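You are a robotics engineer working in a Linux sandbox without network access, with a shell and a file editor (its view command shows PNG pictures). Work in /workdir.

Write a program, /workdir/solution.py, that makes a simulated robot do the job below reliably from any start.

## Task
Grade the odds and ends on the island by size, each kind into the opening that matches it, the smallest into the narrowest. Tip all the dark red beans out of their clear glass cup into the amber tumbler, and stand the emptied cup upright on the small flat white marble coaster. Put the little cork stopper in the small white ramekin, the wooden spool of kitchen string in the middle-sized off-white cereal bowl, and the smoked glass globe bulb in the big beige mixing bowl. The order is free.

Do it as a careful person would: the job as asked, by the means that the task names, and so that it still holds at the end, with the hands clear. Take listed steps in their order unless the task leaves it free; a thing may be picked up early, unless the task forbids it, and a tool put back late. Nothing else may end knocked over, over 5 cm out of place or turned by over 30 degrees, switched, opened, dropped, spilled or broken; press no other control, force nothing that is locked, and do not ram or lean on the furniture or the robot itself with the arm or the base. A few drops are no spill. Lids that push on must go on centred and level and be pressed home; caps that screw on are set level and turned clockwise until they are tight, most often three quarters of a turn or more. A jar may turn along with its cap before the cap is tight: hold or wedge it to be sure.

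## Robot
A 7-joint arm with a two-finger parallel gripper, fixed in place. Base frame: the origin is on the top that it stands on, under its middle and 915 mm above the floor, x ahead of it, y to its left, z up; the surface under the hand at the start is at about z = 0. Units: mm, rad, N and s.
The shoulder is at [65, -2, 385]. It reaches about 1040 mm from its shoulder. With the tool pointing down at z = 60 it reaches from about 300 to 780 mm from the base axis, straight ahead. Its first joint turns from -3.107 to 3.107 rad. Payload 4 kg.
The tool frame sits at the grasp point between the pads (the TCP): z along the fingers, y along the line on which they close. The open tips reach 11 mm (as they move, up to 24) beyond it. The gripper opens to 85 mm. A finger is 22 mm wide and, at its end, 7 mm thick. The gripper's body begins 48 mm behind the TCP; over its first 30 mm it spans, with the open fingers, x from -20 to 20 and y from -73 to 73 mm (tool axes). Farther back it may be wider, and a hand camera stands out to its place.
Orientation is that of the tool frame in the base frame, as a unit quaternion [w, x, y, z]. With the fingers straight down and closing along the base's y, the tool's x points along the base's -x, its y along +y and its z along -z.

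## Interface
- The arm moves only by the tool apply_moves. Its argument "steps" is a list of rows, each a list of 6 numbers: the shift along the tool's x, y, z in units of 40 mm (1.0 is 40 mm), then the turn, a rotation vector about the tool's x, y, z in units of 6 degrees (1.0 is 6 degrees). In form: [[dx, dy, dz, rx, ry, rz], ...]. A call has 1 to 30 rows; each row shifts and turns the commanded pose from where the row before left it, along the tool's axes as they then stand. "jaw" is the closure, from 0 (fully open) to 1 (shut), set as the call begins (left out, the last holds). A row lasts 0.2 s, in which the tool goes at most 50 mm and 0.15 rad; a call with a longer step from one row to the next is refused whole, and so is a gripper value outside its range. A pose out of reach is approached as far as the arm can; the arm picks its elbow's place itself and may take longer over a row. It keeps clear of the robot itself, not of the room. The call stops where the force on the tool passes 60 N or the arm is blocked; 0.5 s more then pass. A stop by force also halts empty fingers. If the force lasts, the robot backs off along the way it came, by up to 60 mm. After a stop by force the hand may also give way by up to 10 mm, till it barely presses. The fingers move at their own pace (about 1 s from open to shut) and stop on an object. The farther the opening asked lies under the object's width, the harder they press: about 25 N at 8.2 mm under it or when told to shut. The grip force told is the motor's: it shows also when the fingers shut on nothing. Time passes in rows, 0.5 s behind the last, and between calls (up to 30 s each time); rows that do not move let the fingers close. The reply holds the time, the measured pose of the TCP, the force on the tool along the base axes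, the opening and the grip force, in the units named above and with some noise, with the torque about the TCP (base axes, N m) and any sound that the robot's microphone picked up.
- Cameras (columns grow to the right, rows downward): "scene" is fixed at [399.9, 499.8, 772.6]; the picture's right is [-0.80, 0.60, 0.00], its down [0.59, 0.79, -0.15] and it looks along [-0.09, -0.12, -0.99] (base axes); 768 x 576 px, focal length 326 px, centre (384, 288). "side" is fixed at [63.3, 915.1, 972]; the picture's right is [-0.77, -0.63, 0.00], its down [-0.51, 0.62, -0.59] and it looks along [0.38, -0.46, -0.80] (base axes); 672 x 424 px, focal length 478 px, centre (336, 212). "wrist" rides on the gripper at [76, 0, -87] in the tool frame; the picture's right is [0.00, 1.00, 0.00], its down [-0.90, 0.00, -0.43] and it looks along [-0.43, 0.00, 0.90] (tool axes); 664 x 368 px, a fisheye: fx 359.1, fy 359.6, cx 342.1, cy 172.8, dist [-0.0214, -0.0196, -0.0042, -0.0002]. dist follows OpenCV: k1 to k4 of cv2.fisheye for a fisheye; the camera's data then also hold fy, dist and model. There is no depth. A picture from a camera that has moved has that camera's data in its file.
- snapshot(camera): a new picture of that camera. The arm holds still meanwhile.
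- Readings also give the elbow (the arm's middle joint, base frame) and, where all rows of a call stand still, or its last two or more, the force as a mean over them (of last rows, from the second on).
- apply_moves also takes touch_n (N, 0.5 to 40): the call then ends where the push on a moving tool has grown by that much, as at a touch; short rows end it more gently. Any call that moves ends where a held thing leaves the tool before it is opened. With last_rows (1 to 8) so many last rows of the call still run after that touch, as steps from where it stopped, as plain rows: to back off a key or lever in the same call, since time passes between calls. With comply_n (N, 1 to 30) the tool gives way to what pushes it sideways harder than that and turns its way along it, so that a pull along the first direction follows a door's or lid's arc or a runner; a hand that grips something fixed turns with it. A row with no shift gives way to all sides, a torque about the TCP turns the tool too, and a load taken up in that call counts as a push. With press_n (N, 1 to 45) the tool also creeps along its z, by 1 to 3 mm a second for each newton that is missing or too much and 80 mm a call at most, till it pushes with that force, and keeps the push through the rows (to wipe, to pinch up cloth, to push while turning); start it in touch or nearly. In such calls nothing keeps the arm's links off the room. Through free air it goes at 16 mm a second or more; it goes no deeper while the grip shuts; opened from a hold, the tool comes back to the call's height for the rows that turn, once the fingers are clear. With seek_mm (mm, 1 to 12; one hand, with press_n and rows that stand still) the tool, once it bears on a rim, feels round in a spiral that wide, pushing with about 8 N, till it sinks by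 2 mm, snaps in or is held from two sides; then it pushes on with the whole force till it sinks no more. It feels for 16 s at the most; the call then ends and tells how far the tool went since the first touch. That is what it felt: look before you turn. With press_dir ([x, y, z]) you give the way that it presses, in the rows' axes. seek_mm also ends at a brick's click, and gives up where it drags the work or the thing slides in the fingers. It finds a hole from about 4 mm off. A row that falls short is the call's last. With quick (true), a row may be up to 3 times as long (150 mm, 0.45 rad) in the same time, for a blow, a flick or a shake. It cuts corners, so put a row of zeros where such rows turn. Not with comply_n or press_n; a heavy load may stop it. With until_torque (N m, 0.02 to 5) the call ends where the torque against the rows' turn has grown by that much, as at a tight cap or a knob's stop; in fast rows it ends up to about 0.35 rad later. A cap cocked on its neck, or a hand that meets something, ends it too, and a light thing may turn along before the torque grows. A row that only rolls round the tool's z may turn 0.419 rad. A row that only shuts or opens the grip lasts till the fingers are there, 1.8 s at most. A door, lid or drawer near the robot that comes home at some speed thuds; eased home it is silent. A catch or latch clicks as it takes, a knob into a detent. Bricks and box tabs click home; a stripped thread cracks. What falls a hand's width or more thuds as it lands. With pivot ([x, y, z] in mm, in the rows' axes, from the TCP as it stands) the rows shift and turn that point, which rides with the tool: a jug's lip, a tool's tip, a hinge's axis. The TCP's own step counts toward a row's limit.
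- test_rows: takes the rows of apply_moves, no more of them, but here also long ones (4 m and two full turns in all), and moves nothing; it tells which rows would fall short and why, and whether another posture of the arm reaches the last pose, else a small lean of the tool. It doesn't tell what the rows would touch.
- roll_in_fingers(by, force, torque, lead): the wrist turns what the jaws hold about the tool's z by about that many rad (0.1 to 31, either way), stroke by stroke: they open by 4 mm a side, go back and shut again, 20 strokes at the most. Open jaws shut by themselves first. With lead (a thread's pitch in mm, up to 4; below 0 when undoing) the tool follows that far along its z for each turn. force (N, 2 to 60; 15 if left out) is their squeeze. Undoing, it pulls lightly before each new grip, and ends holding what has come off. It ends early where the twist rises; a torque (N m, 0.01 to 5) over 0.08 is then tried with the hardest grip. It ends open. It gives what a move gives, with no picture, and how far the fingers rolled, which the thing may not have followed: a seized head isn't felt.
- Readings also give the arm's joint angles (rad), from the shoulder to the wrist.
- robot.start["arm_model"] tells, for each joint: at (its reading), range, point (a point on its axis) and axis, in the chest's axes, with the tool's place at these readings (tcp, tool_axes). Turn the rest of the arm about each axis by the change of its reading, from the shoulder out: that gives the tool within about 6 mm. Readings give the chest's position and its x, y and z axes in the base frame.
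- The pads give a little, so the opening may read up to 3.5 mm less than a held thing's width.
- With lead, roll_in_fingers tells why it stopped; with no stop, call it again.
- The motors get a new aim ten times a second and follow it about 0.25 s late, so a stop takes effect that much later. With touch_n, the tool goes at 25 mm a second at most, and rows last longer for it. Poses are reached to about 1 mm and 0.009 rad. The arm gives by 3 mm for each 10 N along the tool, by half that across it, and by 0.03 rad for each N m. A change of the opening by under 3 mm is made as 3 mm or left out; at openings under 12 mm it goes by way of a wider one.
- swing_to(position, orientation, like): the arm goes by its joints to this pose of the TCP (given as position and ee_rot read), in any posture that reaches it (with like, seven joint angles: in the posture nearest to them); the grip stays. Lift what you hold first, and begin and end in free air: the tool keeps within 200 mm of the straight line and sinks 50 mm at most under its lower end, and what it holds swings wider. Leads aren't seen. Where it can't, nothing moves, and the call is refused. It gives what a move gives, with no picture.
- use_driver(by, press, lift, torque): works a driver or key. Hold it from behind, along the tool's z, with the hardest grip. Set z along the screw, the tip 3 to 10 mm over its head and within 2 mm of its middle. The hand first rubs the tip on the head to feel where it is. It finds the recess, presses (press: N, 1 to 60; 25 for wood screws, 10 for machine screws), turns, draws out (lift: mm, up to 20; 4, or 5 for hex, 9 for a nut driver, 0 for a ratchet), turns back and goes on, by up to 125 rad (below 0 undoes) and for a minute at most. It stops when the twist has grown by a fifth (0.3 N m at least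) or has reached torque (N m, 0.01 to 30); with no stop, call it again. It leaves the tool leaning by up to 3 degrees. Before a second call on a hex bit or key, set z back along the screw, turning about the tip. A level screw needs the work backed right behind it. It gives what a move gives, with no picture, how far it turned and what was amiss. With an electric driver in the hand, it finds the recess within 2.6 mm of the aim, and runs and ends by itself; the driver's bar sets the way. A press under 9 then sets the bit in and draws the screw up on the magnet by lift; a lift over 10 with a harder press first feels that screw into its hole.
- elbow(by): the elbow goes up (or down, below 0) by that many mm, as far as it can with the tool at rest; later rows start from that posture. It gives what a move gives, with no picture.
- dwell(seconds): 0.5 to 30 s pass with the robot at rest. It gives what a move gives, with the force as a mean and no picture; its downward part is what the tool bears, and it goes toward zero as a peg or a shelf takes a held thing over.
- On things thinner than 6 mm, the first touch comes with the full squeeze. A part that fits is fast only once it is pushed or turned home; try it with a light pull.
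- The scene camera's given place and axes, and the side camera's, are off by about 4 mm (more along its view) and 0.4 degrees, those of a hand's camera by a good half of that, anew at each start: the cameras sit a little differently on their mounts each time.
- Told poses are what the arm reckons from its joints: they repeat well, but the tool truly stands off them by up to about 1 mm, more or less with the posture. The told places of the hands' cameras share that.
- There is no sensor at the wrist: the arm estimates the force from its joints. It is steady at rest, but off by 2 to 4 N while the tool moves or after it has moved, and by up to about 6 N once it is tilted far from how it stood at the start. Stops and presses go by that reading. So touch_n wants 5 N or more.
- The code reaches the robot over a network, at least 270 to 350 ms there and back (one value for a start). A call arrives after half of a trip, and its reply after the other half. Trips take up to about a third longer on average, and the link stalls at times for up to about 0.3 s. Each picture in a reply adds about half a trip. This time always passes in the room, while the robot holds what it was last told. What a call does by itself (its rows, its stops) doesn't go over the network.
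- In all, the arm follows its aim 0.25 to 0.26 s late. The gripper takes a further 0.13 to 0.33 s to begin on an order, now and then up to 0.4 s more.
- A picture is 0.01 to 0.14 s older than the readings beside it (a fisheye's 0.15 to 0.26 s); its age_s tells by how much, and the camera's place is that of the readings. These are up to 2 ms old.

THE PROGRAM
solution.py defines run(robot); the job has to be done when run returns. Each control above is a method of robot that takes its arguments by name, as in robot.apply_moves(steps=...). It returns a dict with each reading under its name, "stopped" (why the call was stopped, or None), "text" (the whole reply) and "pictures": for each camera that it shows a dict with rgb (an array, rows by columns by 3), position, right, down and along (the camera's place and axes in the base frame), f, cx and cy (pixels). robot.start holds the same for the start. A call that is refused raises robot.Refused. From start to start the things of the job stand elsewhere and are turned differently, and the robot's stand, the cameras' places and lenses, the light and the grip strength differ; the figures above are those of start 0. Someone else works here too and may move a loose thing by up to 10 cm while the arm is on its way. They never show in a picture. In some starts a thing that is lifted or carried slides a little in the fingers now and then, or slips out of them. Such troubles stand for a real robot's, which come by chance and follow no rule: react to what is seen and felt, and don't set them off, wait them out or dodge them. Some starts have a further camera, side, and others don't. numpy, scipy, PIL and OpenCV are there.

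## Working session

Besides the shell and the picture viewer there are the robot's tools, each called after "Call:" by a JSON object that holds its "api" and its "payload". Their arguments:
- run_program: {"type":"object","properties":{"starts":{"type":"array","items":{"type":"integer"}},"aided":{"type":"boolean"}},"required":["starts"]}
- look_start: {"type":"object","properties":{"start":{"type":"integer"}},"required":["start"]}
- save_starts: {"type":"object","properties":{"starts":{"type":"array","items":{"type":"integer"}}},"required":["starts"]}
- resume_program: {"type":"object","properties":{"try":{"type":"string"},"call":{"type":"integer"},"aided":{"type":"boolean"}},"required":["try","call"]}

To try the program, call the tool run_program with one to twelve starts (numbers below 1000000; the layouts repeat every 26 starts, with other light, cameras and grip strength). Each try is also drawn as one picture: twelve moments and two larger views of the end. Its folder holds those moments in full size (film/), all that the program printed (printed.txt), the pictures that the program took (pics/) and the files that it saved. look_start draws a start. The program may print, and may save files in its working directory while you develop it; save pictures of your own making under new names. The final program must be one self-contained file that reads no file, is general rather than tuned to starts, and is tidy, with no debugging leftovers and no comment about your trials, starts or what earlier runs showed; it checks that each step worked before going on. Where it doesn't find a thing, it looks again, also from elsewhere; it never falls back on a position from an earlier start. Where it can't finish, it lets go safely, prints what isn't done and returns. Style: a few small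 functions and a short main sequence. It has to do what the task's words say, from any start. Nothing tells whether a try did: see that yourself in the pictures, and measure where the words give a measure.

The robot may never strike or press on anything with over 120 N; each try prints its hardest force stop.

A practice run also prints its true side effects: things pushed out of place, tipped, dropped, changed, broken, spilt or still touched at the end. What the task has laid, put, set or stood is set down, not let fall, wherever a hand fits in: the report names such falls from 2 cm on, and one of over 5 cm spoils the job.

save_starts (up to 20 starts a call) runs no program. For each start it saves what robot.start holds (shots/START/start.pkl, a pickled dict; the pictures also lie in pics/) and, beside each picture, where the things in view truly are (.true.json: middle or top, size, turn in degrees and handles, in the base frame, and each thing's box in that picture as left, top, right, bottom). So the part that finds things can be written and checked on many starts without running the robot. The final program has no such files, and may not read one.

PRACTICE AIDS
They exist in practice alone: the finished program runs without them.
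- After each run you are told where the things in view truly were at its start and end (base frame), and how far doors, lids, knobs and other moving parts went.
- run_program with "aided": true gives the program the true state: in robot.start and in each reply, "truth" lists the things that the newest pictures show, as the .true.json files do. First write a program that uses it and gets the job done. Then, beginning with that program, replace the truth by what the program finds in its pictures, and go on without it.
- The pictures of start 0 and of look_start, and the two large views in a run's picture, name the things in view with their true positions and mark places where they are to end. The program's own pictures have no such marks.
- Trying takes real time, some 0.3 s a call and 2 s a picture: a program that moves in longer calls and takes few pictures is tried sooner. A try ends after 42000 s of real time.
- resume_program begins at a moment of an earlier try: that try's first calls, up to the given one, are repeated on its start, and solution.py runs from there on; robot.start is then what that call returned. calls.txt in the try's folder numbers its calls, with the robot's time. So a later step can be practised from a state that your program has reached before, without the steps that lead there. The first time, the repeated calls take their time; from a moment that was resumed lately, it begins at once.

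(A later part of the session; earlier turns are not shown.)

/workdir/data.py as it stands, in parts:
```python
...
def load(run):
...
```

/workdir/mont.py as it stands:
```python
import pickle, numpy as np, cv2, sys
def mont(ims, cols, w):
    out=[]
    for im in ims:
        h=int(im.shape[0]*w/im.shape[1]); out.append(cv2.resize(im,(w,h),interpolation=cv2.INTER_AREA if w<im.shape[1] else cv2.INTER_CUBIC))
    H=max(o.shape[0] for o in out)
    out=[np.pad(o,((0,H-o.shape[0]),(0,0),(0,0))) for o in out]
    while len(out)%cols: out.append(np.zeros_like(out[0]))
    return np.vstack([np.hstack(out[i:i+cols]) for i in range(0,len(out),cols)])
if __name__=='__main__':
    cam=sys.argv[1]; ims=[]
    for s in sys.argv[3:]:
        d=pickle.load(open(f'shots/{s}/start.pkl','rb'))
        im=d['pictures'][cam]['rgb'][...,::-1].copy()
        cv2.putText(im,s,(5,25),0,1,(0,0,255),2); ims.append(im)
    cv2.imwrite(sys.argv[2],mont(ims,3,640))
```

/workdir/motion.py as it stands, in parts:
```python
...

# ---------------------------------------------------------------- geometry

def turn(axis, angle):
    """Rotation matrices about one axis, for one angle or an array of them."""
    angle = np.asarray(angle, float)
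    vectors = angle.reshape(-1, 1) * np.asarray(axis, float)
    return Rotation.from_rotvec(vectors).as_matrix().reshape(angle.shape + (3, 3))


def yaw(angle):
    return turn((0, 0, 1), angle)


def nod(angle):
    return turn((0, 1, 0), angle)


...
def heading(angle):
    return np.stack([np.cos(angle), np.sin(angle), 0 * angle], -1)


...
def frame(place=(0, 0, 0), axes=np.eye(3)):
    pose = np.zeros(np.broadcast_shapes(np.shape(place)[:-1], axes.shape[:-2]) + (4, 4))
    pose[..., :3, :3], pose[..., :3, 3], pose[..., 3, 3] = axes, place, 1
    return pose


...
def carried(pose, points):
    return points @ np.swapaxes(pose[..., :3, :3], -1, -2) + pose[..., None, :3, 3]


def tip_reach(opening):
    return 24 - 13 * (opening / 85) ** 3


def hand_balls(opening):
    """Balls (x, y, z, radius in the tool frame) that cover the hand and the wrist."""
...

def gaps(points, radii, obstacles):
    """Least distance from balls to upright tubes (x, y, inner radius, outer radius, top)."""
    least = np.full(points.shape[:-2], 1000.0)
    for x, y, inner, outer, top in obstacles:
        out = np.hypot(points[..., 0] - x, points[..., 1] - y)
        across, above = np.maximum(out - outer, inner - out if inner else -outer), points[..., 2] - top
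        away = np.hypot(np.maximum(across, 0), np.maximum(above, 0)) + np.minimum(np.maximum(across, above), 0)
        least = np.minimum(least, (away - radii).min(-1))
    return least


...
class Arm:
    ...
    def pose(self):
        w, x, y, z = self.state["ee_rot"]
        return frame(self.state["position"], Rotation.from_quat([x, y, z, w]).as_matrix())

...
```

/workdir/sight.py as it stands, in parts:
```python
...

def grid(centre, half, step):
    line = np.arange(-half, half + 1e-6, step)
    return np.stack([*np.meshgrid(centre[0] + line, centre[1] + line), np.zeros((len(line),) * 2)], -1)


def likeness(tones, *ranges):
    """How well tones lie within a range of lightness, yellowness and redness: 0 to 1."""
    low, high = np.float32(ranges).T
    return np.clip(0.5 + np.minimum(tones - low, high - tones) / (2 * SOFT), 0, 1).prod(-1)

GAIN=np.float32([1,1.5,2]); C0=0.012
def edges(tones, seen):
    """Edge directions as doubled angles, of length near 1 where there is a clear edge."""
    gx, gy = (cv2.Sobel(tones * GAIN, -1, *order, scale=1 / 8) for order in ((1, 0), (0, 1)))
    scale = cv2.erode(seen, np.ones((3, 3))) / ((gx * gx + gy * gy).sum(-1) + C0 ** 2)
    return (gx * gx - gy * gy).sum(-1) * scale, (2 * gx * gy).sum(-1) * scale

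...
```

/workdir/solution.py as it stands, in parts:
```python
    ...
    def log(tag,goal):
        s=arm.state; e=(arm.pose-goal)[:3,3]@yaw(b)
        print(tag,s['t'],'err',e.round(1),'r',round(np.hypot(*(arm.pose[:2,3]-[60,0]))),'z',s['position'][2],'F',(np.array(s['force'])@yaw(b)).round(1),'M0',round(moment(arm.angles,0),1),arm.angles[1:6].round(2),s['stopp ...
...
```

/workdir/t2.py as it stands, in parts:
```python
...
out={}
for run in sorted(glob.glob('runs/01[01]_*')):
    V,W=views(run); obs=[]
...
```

```bash
cd /workdir; cat runs/012_start21/log.txt; echo; cat runs/012_start22/log.txt
```

```text
at 14.7 err [ 0.4  0.5 -0.4] r 973 z 59.6 F [-0.3  0.   3.1] M0 32.0 [ 1.68  0.02  0.46  0.01 -0.22] None
empty up 16.9 err [-0.4 -0.4  0.3] r 972 z 90.3 F [1.2 1.5 2.2] M0 32.0 [ 1.6   0.01  0.56  0.01 -0.24] None
at 19.2 err [0.  0.  0.1] r 972 z 60.1 F [ 0.  -0.9  3. ] M0 32.0 [ 1.68  0.02  0.46  0.01 -0.23] None
shut 21.4 err [0.3 0.1 1. ] r 973 z 61.0 F [ 1.2 -0.3  3.2] M0 31.9 [ 1.68  0.02  0.47  0.01 -0.23] None
in 22.4 err [0.4 0.1 1. ] r 973 z 61.0 F [ 0.9 -0.1  4.9] M0 32.0 [ 1.68  0.02  0.46  0.   -0.23] None
slow 26.5 err [ -3.7  -0.2 -14.7] r 969 z 61.3 F [1.2 0.4 1.2] M0 31.9 [ 1.66  0.02  0.51  0.01 -0.24] None
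dwell 30.3 err [ -3.6   0.4 -14.6] r 969 z 61.4 F [ 0.5 -0.6  1.1] M0 31.9 [ 1.66 -0.    0.51  0.04 -0.23] None
in 33.4 err [0.6 0.3 1.1] r 961 z 61.1 F [2.7 0.9 0.4] M0 31.6 [ 1.64  0.02  0.59 -0.01 -0.3 ] None
slow 37.7 err [ -4.8   0.4 -14.7] r 955 z 61.3 F [ 0.9 -0.1 -0.8] M0 31.5 [ 1.61  0.    0.63  0.02 -0.31] stopped in row 15: the arm was blocked; 
dwell 41.5 err [ -5.1   0.3 -14.9] r 955 z 61.1 F [1.4 0.  1.9] M0 31.5 [ 1.61  0.    0.64  0.02 -0.32] None
in 44.4 err [1.5 0.5 1.1] r 950 z 61.1 F [4.1 0.3 4.7] M0 31.3 [ 1.6   0.02  0.68 -0.02 -0.36] None
slow 48.3 err [ -5.1  -0.1 -14.6] r 943 z 61.4 F [ 0.9 -0.3  0.1] M0 31.1 [ 1.58  0.    0.73  0.02 -0.38] None
dwell 52.1 err [ -3.9   0.1 -11.8] r 944 z 64.2 F [ 0.9 -0.3  0. ] M0 31.2 [ 1.57  0.    0.73  0.01 -0.37] None
in 56.2 err [0.7 0.9 2.2] r 937 z 62.2 F [-0.4 -0.1 -2. ] M0 30.9 [ 1.56  0.    0.78  0.01 -0.41] None
slow 60.7 err [ 2.2 -1.3  9.2] r 938 z 85.2 F [ 2.6  0.2 -0.4] M0 30.9 [ 1.52 -0.    0.82  0.02 -0.44] None
dwell 64.6 err [ 2.1 -1.3  8.8] r 938 z 84.8 F [2.6 0.2 0.1] M0 30.9 [ 1.52 -0.    0.82  0.02 -0.44] None
step5 69.4 err [-1.3  0.6 -3. ] r 935 z 157.0 F [ 2.  -0.2 -1.7] M0 30.7 [ 1.36 -0.    0.95  0.01 -0.4 ] None
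step10 75.5 err [-0.1 -0.8  0.7] r 936 z 160.7 F [ 2.4  1.3 -1.8] M0 30.7 [ 1.35 -0.01  0.95  0.01 -0.38] None
step20 81.0 err [-19.1  -0.4 -67.2] r 917 z 92.8 F [ 1.9  1.6 -2.4] M0 30.4 [ 1.43 -0.01  0.95 -0.01 -0.39] stopped in row 4: the arm was blocked; t

at 15.2 err [0.9 0.7 0.4] r 928 z 60.4 F [ 2.3 -1.3 -2.5] M0 30.6 [ 1.55  0.    0.83  0.01 -0.47] None
empty up 17.2 err [-0.7 -0.1 -0.3] r 927 z 89.7 F [ 1.5 -2.4 -2.7] M0 30.6 [ 1.48  0.    0.9   0.   -0.46] None
at 19.2 err [ 0.5 -0.5  0.6] r 928 z 60.6 F [ 1.5 -1.3 -3. ] M0 30.7 [ 1.55  0.    0.83  0.   -0.46] None
shut 21.4 err [0.2 0.1 0.9] r 928 z 60.9 F [ 1.2 -1.5 -3.2] M0 30.6 [ 1.54  0.    0.84  0.   -0.46] None
in 22.4 err [0.2 0.1 0.9] r 928 z 60.9 F [-1.  -1.1 -0.8] M0 30.6 [ 1.55  0.    0.84  0.   -0.46] None
slow 26.4 err [ 0.3 -0.1 -1.3] r 928 z 74.7 F [ 2.6 -1.3 -7.1] M0 30.6 [ 1.52  0.    0.87  0.   -0.47] None
dwell 30.3 err [ 0.3 -0.1 -1.5] r 928 z 74.5 F [ 2.6 -1.3 -7.1] M0 30.6 [ 1.52  0.    0.87  0.   -0.47] None
step5 34.7 err [ 0.8 -0.3  0.7] r 928 z 160.7 F [ 1.4 -2.1 -6.7] M0 30.4 [ 1.34 -0.    0.99  0.   -0.41] None
step10 40.1 err [-0.4 -0.1 -0.1] r 927 z 159.9 F [ 1.8 -1.2 -6.6] M0 30.4 [ 1.33 -0.01  1.   -0.   -0.41] None
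step20 44.7 err [-1.5  0.2  0. ] r 926 z 160.0 F [ 0.4 -2.5 -4.9] M0 30.4 [ 1.33 -0.02  1.   -0.   -0.41] None
in 51.2 err [ 0.5 -0.5  0.9] r 916 z 60.9 F [ 6.1 -2.9 -0.7] M0 30.3 [ 1.52 -0.02  0.91  0.   -0.51] None
slow 55.2 err [-0.8 -0.1 -2.2] r 915 z 73.8 F [ 1.6 -1.3 -7.5] M0 30.2 [ 1.49 -0.02  0.94  0.   -0.51] None
dwell 59.1 err [-0.8 -0.  -2.5] r 915 z 73.5 F [ 1.7 -1.2 -7.5] M0 30.2 [ 1.49 -0.02  0.94  0.   -0.51] None
step5 63.5 err [-0.6  0.   0.3] r 915 z 160.3 F [ 2.  -0.7 -7.2] M0 30.0 [ 1.31 -0.02  1.07 -0.   -0.46] None
step10 68.8 err [-0.7  0.6  0.4] r 915 z 160.4 F [ 0.4 -0.8 -6.4] M0 30.0 [ 1.31  0.02  1.07 -0.01 -0.46] None
step20 73.2 err [ 0.3 -0.7  1.6] r 916 z 161.6 F [ 2.4 -1.3 -5.8] M0 30.0 [ 1.31  0.    1.06  0.   -0.45] None
```

```bash
cd /workdir; mkdir -p src; cat > src/a_head.py <<'E'
"""Grade the bulb, the spool and the cork into their bowls, and tip the beans into the tumbler."""

import copy
from collections import namedtuple

import cv2
import numpy as np
from scipy.optimize import least_squares
from scipy.spatial.transform import Rotation

deg = np.radians
UP = np.array([0.0, 0.0, 1.0])

CUP, TUMBLER, COASTER = "bean cup", "amber tumbler", "coaster"
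CORK, SPOOL, BULB = "cork", "spool", "bulb"
RAMEKIN, CEREAL, MIXING = "ramekin", "cereal bowl", "mixing bowl"

# The radius and height (mm) of each thing's top edge, the height at which its colour shows best,
# its lightness, yellowness and redness against the marble, and the least score that counts as seen.
Kind = namedtuple("Kind", "radius height level colour least")
KINDS = {
    CUP: Kind(38.5, 100, 40, ((-9, -0.4), (-0.3, 0.2), (0.06, 9)), 0.15),
    TUMBLER: Kind(31, 100, 100, ((-0.9, -0.1), (0.14, 0.9), (0.04, 0.5)), 0.2),
    SPOOL: Kind(29.5, 60, 60, ((-0.35, 0.15), (0.14, 0.4), (0.025, 0.11)), 0.25),
    MIXING: Kind(108.5, 90, 60, ((-0.3, 0.25), (-0.03, 0.1), (-0.02, 0.035)), 0.25),
    CEREAL: Kind(71.5, 60, 60, ((-0.2, 0.4), (-0.2, -0.02), (-0.03, 0.03)), 0.25),
    RAMEKIN: Kind(44.5, 40, 40, ((-0.25, 0.4), (-0.2, -0.025), (-0.03, 0.03)), 0.25),
    COASTER: Kind(48, 8, 8, ((0.02, 0.6), (-0.25, -0.04), (-0.06, 0.04)), 0.25),
    BULB: Kind(44, 42, 42, ((-9, -0.2), (-0.05, 0.3), (-0.15, -0.015)), 0.15),
    CORK: Kind(11.5, 34, 34, ((-0.5, 0.1), (0.08, 0.32), (0.055, 0.18)), 0.2),
}
WOOD = ((-0.5, 0.2), (0.07, 0.4), (0.0, 0.12))
DARK = ((-9, -0.3), (-9, 0.0), (-9, 9))
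BULB_TILT = deg(19)
BULB_NECK = ((-96, 12), (-75, 12), (-68, 12.5), (-60, 15), (-52, 20))
E
python3 - <<'E'
s=open('/workdir/motion.py').read()
a=s.index('# ---------------------------------------------------------------- geometry'); b=s.index('def tip_reach')
open('/workdir/src/b_geom.py','w').write(s[a:b].rstrip()+'''


def grid(centre, half, step):
    line = step * np.arange(-np.ceil(half / step), np.ceil(half / step) + 1)
    return np.stack([*np.meshgrid(centre[0] + line, centre[1] + line), np.zeros((len(line),) * 2)], -1)


def apart(a, b):
    """Level distance between places."""
    return np.linalg.norm(a[..., :2] - b[..., :2], axis=-1)


def unit(vectors):
    return vectors / np.linalg.norm(vectors, axis=-1, keepdims=True)
''')
E
cat > src/d_sight.py <<'E'
# ---------------------------------------------------------------- pictures

class View:
    """A picture as lightness, yellowness and redness against the marble, less what some balls hide."""

    def __init__(self, picture, hiding=()):
        self.lens, self.on_hand = picture, "dist" in picture
        self.pose = frame(picture["position"], np.array([picture["right"], picture["down"], picture["along"]]).T)
        rgb = cv2.GaussianBlur(picture["rgb"].astype(np.float32), (0, 0), 0.7)
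        clear = (cv2.blur(rgb, (9, 9)).max(2) > 6).astype(np.uint8)
        for ball in hiding:
            ray = ball[:3] - self.pose[:3, 3]
            if unit(ray) @ self.pose[:3, 2] > 0.3:
                size = picture["f"] * np.arcsin(min(ball[3] / np.linalg.norm(ray), 1))
                cv2.circle(clear, self.pixels(ball[:3]).astype(int).tolist(), int(size), 0, -1)
        red, green, blue = np.moveaxis(np.log(rgb + 10), -1, 0)
        tones = np.dstack([(red + green + blue) / 3, green - blue, red - 1.3 * green + 0.3 * blue])
        tones -= np.median(tones[clear > 0], 0)
        self.layers = np.dstack([tones, cv2.erode(clear, np.ones((9, 9)))]).astype(np.float32)

    def moved(self, pose):
        view = copy.copy(self)
        view.pose = pose
        return view

    def pixels(self, points):
        lens = self.lens
        x, y, z = np.moveaxis(((points - self.pose[:3, 3]) @ self.pose[:3, :3]).astype(np.float32), -1, 0)
        scale = 1 / np.maximum(z, 1)
        if self.on_hand:
            out = np.hypot(x, y) + 1e-6
            angle = np.minimum(np.arctan2(out, z), 1.3)
            scale = angle * np.polyval(np.float32([*lens["dist"][::-1], 1]), angle * angle) / out
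        return np.stack([lens["cx"] + lens["f"] * x * scale, lens["cy"] + lens.get("fy", lens["f"]) * y * scale], -1)

    def sample(self, points):
        """The tones at a sheet of points, and which of them are in sight."""
        layers = cv2.remap(self.layers, self.pixels(points).astype(np.float32), None, cv2.INTER_LINEAR)
        return layers[..., :3], layers[..., 3]


def likeness(tones, colour):
    """How well tones lie within a colour's ranges, from 0 to 1."""
    low, high = np.float32(colour).T
    return np.clip(0.5 + np.minimum(tones - low, high - tones) / np.float32([0.12, 0.04, 0.024]), 0, 1).prod(-1)


def spread(layer, kernel):
    return cv2.filter2D(layer, -1, kernel, borderType=cv2.BORDER_CONSTANT)


def ring_match(view, places, step, radius, height):
    """How much of a level circle round each place shows as an edge, and how much of it is in sight."""
    x, y, _ = np.moveaxis(grid((0, 0), radius + 2.5 * step, step), -1, 0)
    ring, doubled = np.exp(-((np.hypot(x, y) - radius) / step) ** 2), 2 * np.arctan2(y, x)
    ring /= ring.sum()
    tones, seen = view.sample(places + height * UP)
    gx, gy = (cv2.Sobel(tones * np.float32([1, 1.5, 2]), -1, *order, scale=1 / 8) for order in ((1, 0), (0, 1)))
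    seen = cv2.erode(seen, np.ones((3, 3)))
    scale = seen / ((gx * gx + gy * gy).sum(-1) + 0.012 ** 2)
    match = spread((gx * gx - gy * gy).sum(-1) * scale, ring * np.cos(doubled))
    match += spread((2 * gx * gy).sum(-1) * scale, ring * np.sin(doubled))
    if not view.on_hand:
        match = cv2.dilate(match, np.ones((5, 5)))
    return match, spread(seen, ring)


def colour_match(view, places, step, radius, height, colour):
    """How much of a level disc round each place has a colour, and how much of it is in sight."""
    disc = np.float32(apart(grid((0, 0), radius, step), 0 * UP) < radius)
    tones, seen = view.sample(places + height * UP)
    return [spread(layer, disc / disc.sum()) for layer in (likeness(tones, colour) * seen, seen)]


def evidence(views, kind, places, step):
    """For each place, the share of a thing's top edge and of its colour that the views show there."""
    edge, edge_seen, colour, colour_seen = sum(
        (1 if view.on_hand else 0.4) * np.array([
            *ring_match(view, places, step, kind.radius, kind.height),
            *colour_match(view, places, step, 0.8 * kind.radius, kind.level, kind.colour)])
        for view in views)
    doubt = 0.15 * np.sqrt(len(views))
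    return np.maximum(edge, 0) / (edge_seen + doubt), colour / (colour_seen + doubt)


def summit(score, places):
    """The highest score, and the middle of the peak that has it."""
    top = np.unravel_index(score.argmax(), score.shape)
    weight = np.maximum(score - 0.85 * score[top], 1e-9) * (apart(places, places[top]) < 5)
    return float(score[top]), np.tensordot(weight, places, 2) / weight.sum()


def search(views, kind, centre, reach, step, taken=()):
    """The likeliest place for a thing within reach of a centre, outside the circles (place, radius) taken."""
    places = grid(centre, reach + kind.radius + 4 * step, step)
    edge, colour = evidence(views, kind, places, step)
    score = edge * (0.15 + colour) * (apart(places, centre) < reach)
    for place, radius in taken:
        score[apart(places, place) < radius + kind.radius - 8] = 0
    return summit(score, places)


def pinpoint(views, kind, near, reach=12):
    """How well a thing's top edge shows close to a place, and exactly where."""
    step = np.clip(min(np.linalg.norm(view.pose[:3, 3] - near - kind.height * UP) for view in views) / 330, 0.4, 1.3)
    places = grid(near, reach + kind.radius + 4 * step, step)
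    edge, seen = sum(np.array(ring_match(view, places, step, kind.radius, kind.height)) for view in views)
    return summit(edge / (seen + 0.15) * (apart(places, near) < reach), places)


def camera_offset(views, places):
    """The error in the hand camera's mounting that makes its views agree on where the rims are."""
    sightings = []
    for view in views:
        for name in places.keys() - {BULB}:
            score, place = pinpoint([view], KINDS[name], places[name], 15)
            if score > 0.4:
                sightings.append((name, view.pose, place + KINDS[name].height * UP))
    if len(sightings) < 10:
        return np.eye(4)
    names, poses, rims = map(np.array, zip(*sightings))
    rays = np.einsum("nij,ni->nj", poses[:, :3, :3], rims - poses[:, :3, 3])
    same = names[:, None] == names

    def offset(values):
        return frame(values[:3], turn(values[3:], 1 / 500))

    def misses(values):
        cameras = poses @ offset(values)
        lines = np.einsum("nij,nj->ni", cameras[:, :3, :3], rays)
        points = cameras[:, :3, 3] + lines * ((rims - cameras[:, :3, 3]) / lines)[:, 2:]
        return np.r_[(points - same @ points / same.sum(1, keepdims=True)).ravel(), values / 2.5]

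    return offset(least_squares(misses, np.zeros(6), loss="soft_l1").x)


def bulb_outline(view, poses):
    """For poses of the bulb (origin in the globe, cap along -x), how well its globe and its neck stand out."""
    centre, axis = poses[:, None, :3, 3], poses[:, None, :3, 0]
    ray = unit(centre - view.pose[:3, 3])
    across = unit(np.cross(axis, ray))
    angles, lengths = deg(np.linspace(-125, 125, 36))[:, None], np.linspace(-94, -54, 11)[:, None]
    outward = np.cos(angles) * np.cross(ray, across) + np.sin(angles) * across
    sides = np.concatenate([side * across + 0 * lengths for side in (1, -1)], 1)
    neck = centre + np.r_[lengths, lengths] * axis + np.interp(np.r_[lengths, lengths], *zip(*BULB_NECK)) * sides
    scores = []
    for points, normals in ((centre + KINDS[BULB].radius * outward, outward), (neck, sides)):
        (inside, seen), (outside, also_seen) = (view.sample(points + gap * normals) for gap in (-2, 2))
        contrast = np.tanh((inside - outside) @ np.float32([-1, 1, 0]) / 0.15)
        scores.append((contrast * seen * also_seen).sum(1) / ((seen * also_seen).sum(1) + 4))
    return scores


def bulb_pose(views, near, reach=18):
    """How well the bulb's outline shows close to a place, and the pose that fits it."""
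    bearing = 0.0
    for half, step, swing, count in ((reach, 3, np.pi, 90), (4, 1, 0.15, 21)):
        places = grid(near, half, step).reshape(-1, 1, 3) + KINDS[BULB].height * UP
        poses = frame(places, yaw(bearing + np.linspace(-swing, swing, count)) @ nod(-BULB_TILT)).reshape(-1, 4, 4)
        globe, neck = np.mean([bulb_outline(view, poses) for view in views], 0)
        best = np.argmax(globe + neck)
        near, bearing = poses[best, :3, 3], np.arctan2(poses[best, 1, 0], poses[best, 0, 0])
    return min(globe[best], neck[best]), poses[best]


def tall_clutter(views, centre):
    """Tubes round whatever wooden or dark stands higher than the things of the job."""
    places, tops = grid(centre, 700, 10), 0
    for height, top in ((125, 190), (200, 450)):
        samples = [view.sample(places + height * UP) for view in views]
        solid = sum(np.maximum(likeness(tones, WOOD), likeness(tones, DARK)) * seen for tones, seen in samples)
        seen = sum(seen for _, seen in samples)
        full = cv2.morphologyEx(np.uint8(solid > 0.75 * seen + 0.6), cv2.MORPH_OPEN, np.ones((4, 4)))
        tops = np.where(full & (height == 125 or tops > 0), top, tops)
    cells = zip(places[::4, ::4].reshape(-1, 3), cv2.dilate(np.float32(tops), np.ones((4, 4)))[::4, ::4].ravel())
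    return [(x, y, 0, 30, top) for (x, y, _), top in cells if top]
E
cat > build.py <<'E'
import glob
open('/workdir/core.py','w').write('\n\n\n'.join(open(f).read().rstrip() for f in sorted(glob.glob('/workdir/src/*.py')))+'\n')
E
python3 - <<'E'
s=open('/workdir/motion.py').read()
a=s.index('def tip_reach'); b=s.index('def gaps')
open('/workdir/src/c_arm.py','w').write(s[a:b])
E
python3 build.py
cat > dv.py <<'E'
from core import *
import core,pickle,glob,sys,time,json
from mont import mont
np.set_printoptions(precision=1,suppress=True,linewidth=220)
NAMES={'bean cup':CUP,'amber tumbler':TUMBLER,'marble coaster':COASTER,'cork stopper':CORK,'ramekin':RAMEKIN,'kitchen string spool':SPOOL,'cereal bowl':CEREAL,'smoked globe bulb':BULB,'mixing bowl':MIXING,'slotted wooden block':'block'}
def from_truth(things,W):
    for t in things:
        n=NAMES.get(t['name']); c=np.array(t['centre'],float)
        if n==BULB:
            b=deg(t['yaw']-5); W[n]=frame(c+21*heading(b)-2*UP,yaw(b)@nod(-BULB_TILT))
        elif n: W[n]=frame(c-t['size'][2]/2*UP)
    return W
def pose_of(a):
    w,x,y,z=a['ee_rot']; return frame(a['position'],Rotation.from_quat([x,y,z,w]).as_matrix())
def mk(r,c,extra=None):
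    B=hand_balls(r['arm']['opening']); B=B[(B[:,2]>-85)]; B[:,3]=B[:,3]*1.35+2
    if extra is not None: B=np.r_[B,extra]
    B[:,:3]=carried(pose_of(r['arm']),B[:,:3])
    return View(r['pictures'][c],B if c=='wrist' else ())
def views(run,tags=('start','survey')):
    S=pickle.load(open(f'{run}/shots.pkl','rb')); T={}; V=[]
    for tag,c,r in S:
        if tag not in('start','survey'): break
        for t in r.get('truth',[]): T[t['name']]=t
        if tag in tags: V.append(mk(r,c))
    return V,from_truth(T.values(),{})
BASE=np.array([60.,0,0])
def brg(p): return np.arctan2(p[1],p[0]-60)
E
cat > e1.py <<'E'
from dv import *
ims=[]
for run in sorted(glob.glob('runs/01[01]_*'))[int(sys.argv[1])::2]:
    V,W=views(run); t=time.time(); b=np.mean([brg(W[n][:3,3]) for n in KINDS]); c=BASE+620*heading(b)
    P={}; out=''
    for n,k in KINDS.items():
        taken=[(p,KINDS[m].radius) for m,p in P.items()]
        s,P[n]=search(V,k,c,600,3,taken)
        f,_=search(V,k,c,600,3,[(W[m][:3,3],KINDS[m].radius) for m in KINDS])
        out+=f'|{n[:3]} {s:.2f}/{f:.2f}'.replace('0.','.')
    H=[v for v in V if v.on_hand]; off=camera_offset(H,P); H=[v.moved(v.pose@off) for v in H]
    E=[apart(pinpoint(H,KINDS[n],P[n])[1],W[n][:3,3]) for n in P]
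    print(run[-2:],out,np.round(E).astype(int),round(time.time()-t))
    T=tall_clutter(H+[v for v in V if not v.on_hand],c); im=np.zeros((350,350,3),np.uint8); q=lambda p:(int((p[0]-c[0])/4+175),int(175-(p[1]-c[1])/4))
    for x,y,_,r,top in T: cv2.circle(im,q((x,y)),7,(0,0,255) if top>300 else (0,160,255),-1)
    for n in W: cv2.circle(im,q(W[n][:3,3]),int(KINDS[n].radius/4) if n in KINDS else 3,(255,255,255),1)
    cv2.circle(im,q(BASE),12,(0,255,0),1); cv2.imwrite(f'v/cl{run[-2:]}.png',im)
E
export OMP_NUM_THREADS=1; (python3 e1.py 0 > v/o0 & python3 e1.py 1 > v/o1; wait); cat v/o0 v/o1; python3 -c "
import glob,cv2; from mont import mont
cv2.imwrite('v/a.png',mont([cv2.imread(f) for f in sorted(glob.glob('v/cl*.png'))],8,240))"
```

```text
40 |bea .39/.05|amb .56/.11|spo .58/.28|mix .59/.14|cer .63/.17|ram .75/.14|coa .69/.10|bul .34/.04|cor .42/.17 [1 2 1 1 1 1 2 4 0] 23
42 |bea .45/.04|amb .64/.07|spo .75/.20|mix .53/.11|cer .54/.28|ram .71/.20|coa .85/.18|bul .37/.04|cor .56/.16 [2 1 1 3 3 2 2 1 1] 23
44 |bea .37/.04|amb .69/.06|spo .65/.11|mix .52/.11|cer .57/.17|ram .71/.18|coa .80/.19|bul .30/.04|cor .42/.13 [4 3 1 3 3 2 2 4 1] 23
46 |bea .42/.04|amb .69/.06|spo .84/.13|mix .57/.12|cer .65/.20|ram .77/.17|coa .78/.17|bul .35/.04|cor .51/.17 [1 2 2 1 1 1 1 2 1] 22
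48 |bea .36/.04|amb .75/.06|spo .79/.12|mix .65/.12|cer .69/.23|ram .76/.20|coa .76/.22|bul .32/.06|cor .51/.15 [2 0 2 3 1 1 1 1 2] 22
50 |bea .32/.04|amb .55/.07|spo .71/.16|mix .55/.14|cer .54/.21|ram .69/.19|coa .71/.20|bul .32/.04|cor .43/.17 [1 2 1 1 1 0 0 2 1] 23
52 |bea .45/.04|amb .71/.05|spo .79/.11|mix .59/.15|cer .63/.22|ram .77/.21|coa .77/.21|bul .34/.04|cor .62/.13 [2 1 1 2 1 1 1 2 1] 23
55 |bea .51/.04|amb .62/.07|spo .81/.16|mix .55/.10|cer .50/.14|ram .70/.15|coa .82/.15|bul .34/.03|cor .45/.21 [0 2 2 1 1 1 1 2 2] 23
59 |bea .41/.06|amb .64/.04|spo .75/.08|mix .64/.13|cer .65/.30|ram .75/.25|coa .84/.25|bul .32/.04|cor .53/.14 [1 1 2 2 1 1 2 2 2] 23
61 |bea .49/.04|amb .67/.06|spo .77/.10|mix .56/.11|cer .63/.26|ram .65/.18|coa .74/.22|bul .28/.05|cor .63/.14 [2 3 1 2 2 1 1 3 1] 20
63 |bea .44/.05|amb .59/.06|spo .84/.17|mix .59/.14|cer .65/.22|ram .73/.19|coa .81/.17|bul .31/.05|cor .51/.17 [2 3 1 2 1 1 0 3 1] 20
41 |bea .45/.04|amb .67/.06|spo .78/.13|mix .62/.12|cer .66/.26|ram .74/.23|coa .75/.24|bul .36/.04|cor .58/.14 [1 2 1 1 1 0 1 2 1] 22
43 |bea .49/.03|amb .66/.07|spo .92/.17|mix .60/.13|cer .69/.30|ram .80/.23|coa .88/.25|bul .36/.05|cor .62/.17 [4 1 3 1 1 1 2 3 2] 23
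45 |bea .55/.04|amb .71/.08|spo .78/.14|mix .59/.15|cer .62/.20|ram .77/.19|coa .82/.23|bul .32/.04|cor .63/.16 [0 0 1 1 1 1 2 2 2] 23
47 |bea .42/.04|amb .64/.04|spo .83/.11|mix .60/.11|cer .59/.18|ram .73/.16|coa .85/.23|bul .35/.04|cor .58/.13 [1 1 0 1 1 1 1 3 1] 23
49 |bea .55/.04|amb .57/.05|spo .78/.13|mix .56/.13|cer .58/.24|ram .76/.21|coa .81/.26|bul .35/.04|cor .60/.18 [3 3 4 2 2 2 3 2 2] 23
51 |bea .31/.05|amb .55/.12|spo .74/.17|mix .60/.11|cer .63/.14|ram .74/.12|coa .75/.12|bul .33/.04|cor .62/.17 [3 2 2 1 0 1 2 3 1] 23
53 |bea .27/.04|amb .72/.06|spo .70/.12|mix .54/.12|cer .57/.19|ram .70/.14|coa .74/.20|bul .37/.05|cor .56/.17 [4 2 3 2 2 1 2 2 3] 24
58 |bea .36/.04|amb .65/.12|spo .84/.12|mix .58/.12|cer .62/.19|ram .73/.18|coa .83/.22|bul .35/.04|cor .65/.19 [2 2 0 2 1 0 1 3 1] 23
60 |bea .40/.04|amb .58/.10|spo .74/.20|mix .63/.11|cer .71/.16|ram .76/.14|coa .83/.13|bul .29/.05|cor .56/.27 [1 0 1 2 1 2 2 0 2] 23
62 |bea .45/.04|amb .64/.07|spo .75/.14|mix .58/.14|cer .57/.28|ram .73/.18|coa .85/.21|bul .34/.04|cor .59/.24 [1 3 1 1 1 1 1 4 2] 20
65 |bea .39/.05|amb .57/.06|spo .68/.18|mix .53/.12|cer .50/.24|ram .65/.21|coa .67/.25|bul .38/.04|cor .41/.15 [1 1 1 1 1 0 1 2 1] 20
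```

View /workdir/v/a.png

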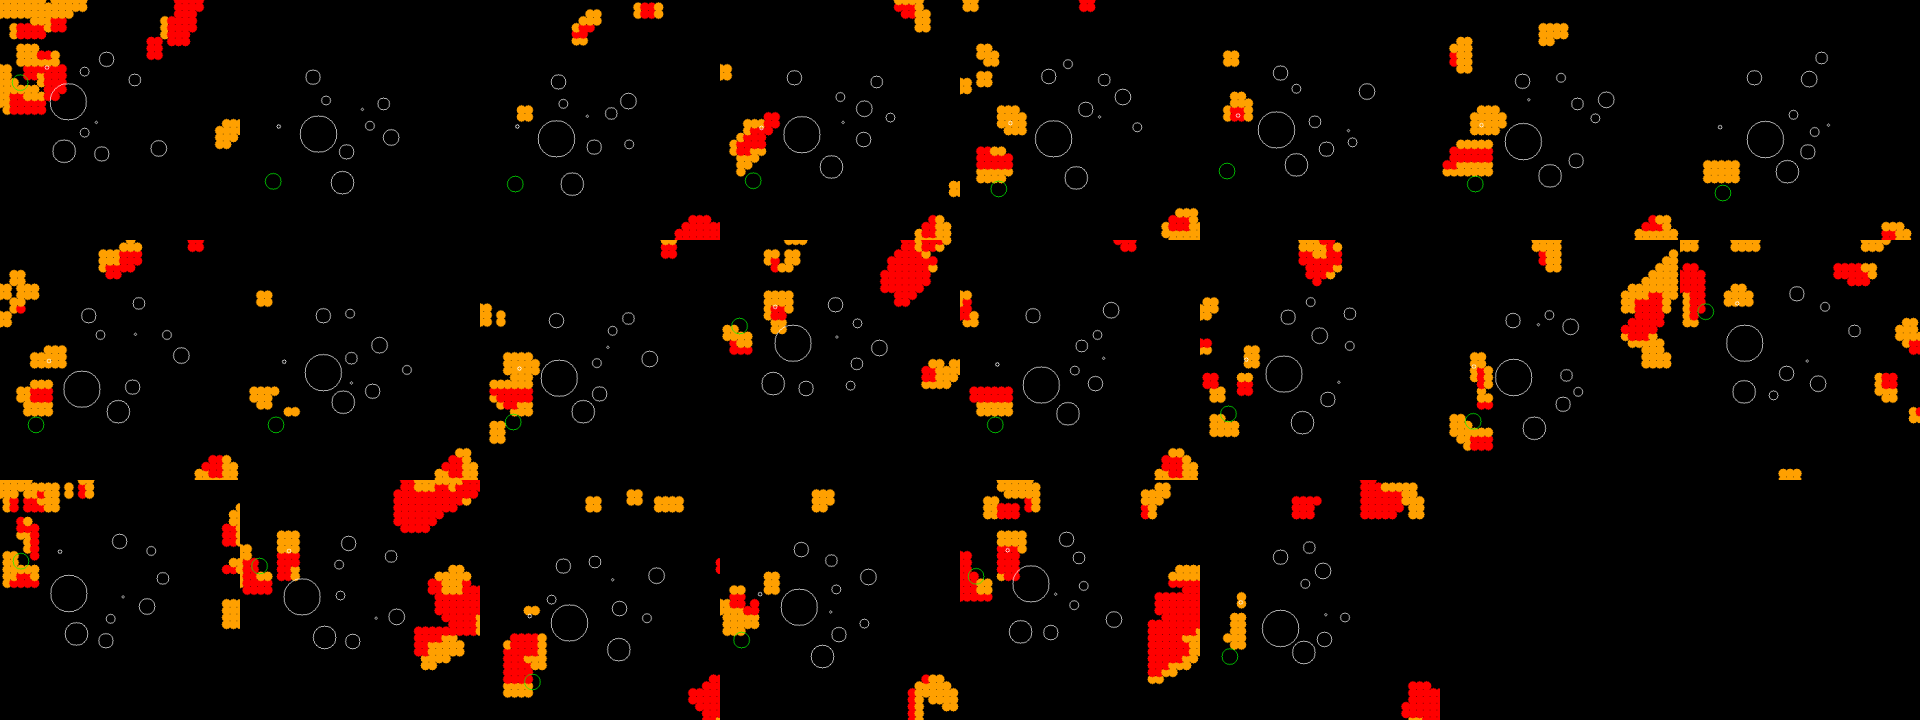

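```bash
cd /workdir; cat > e2.py <<'E'
from dv import *
import itertools
M=pickle.load(open('mount.pkl','rb')); ims=[]
for run in sorted(glob.glob('runs/01[01]_*'))[::3]:
    V,W=views(run); b=np.mean([brg(W[n][:3,3]) for n in KINDS]); c=BASE+560*heading(b); p=M[run]
    H=[v.moved(v.pose@frame(p[:3],turn(p[3:],1/500))) for v in V if v.on_hand]
    P=grid(c,640,2.5); T=[]
    for v in H:
        t,s=v.sample(P); y=t[...,1]-t[...,0]*.5; y=cv2.GaussianBlur(y,(0,0),1)-cv2.GaussianBlur(y,(0,0),4); s=cv2.erode(s,np.ones((9,9)))
        T.append(s*y/np.sqrt(cv2.blur(y*y,(9,9))+.004**2))
    best=np.max([cv2.blur(a*b,(15,15)) for a,b in itertools.combinations(T,2)],0)
    im=cv2.applyColorMap(np.uint8(np.clip(best,0,1)*255),cv2.COLORMAP_TURBO); q=lambda p:(int((p[0]-c[0])/2.5+256),int(256+(p[1]-c[1])/2.5))
    for n in W: cv2.circle(im,q(W[n][:3,3]),int(KINDS[n].radius/2.5) if n in KINDS else 5,(255,255,255),1)
    cv2.circle(im,q(BASE),20,(0,255,0),1); ims.append(im[::-1])
cv2.imwrite('v/a.png',mont(ims,4,400))
E
python3 e2.py
```

```text
(no output)
```

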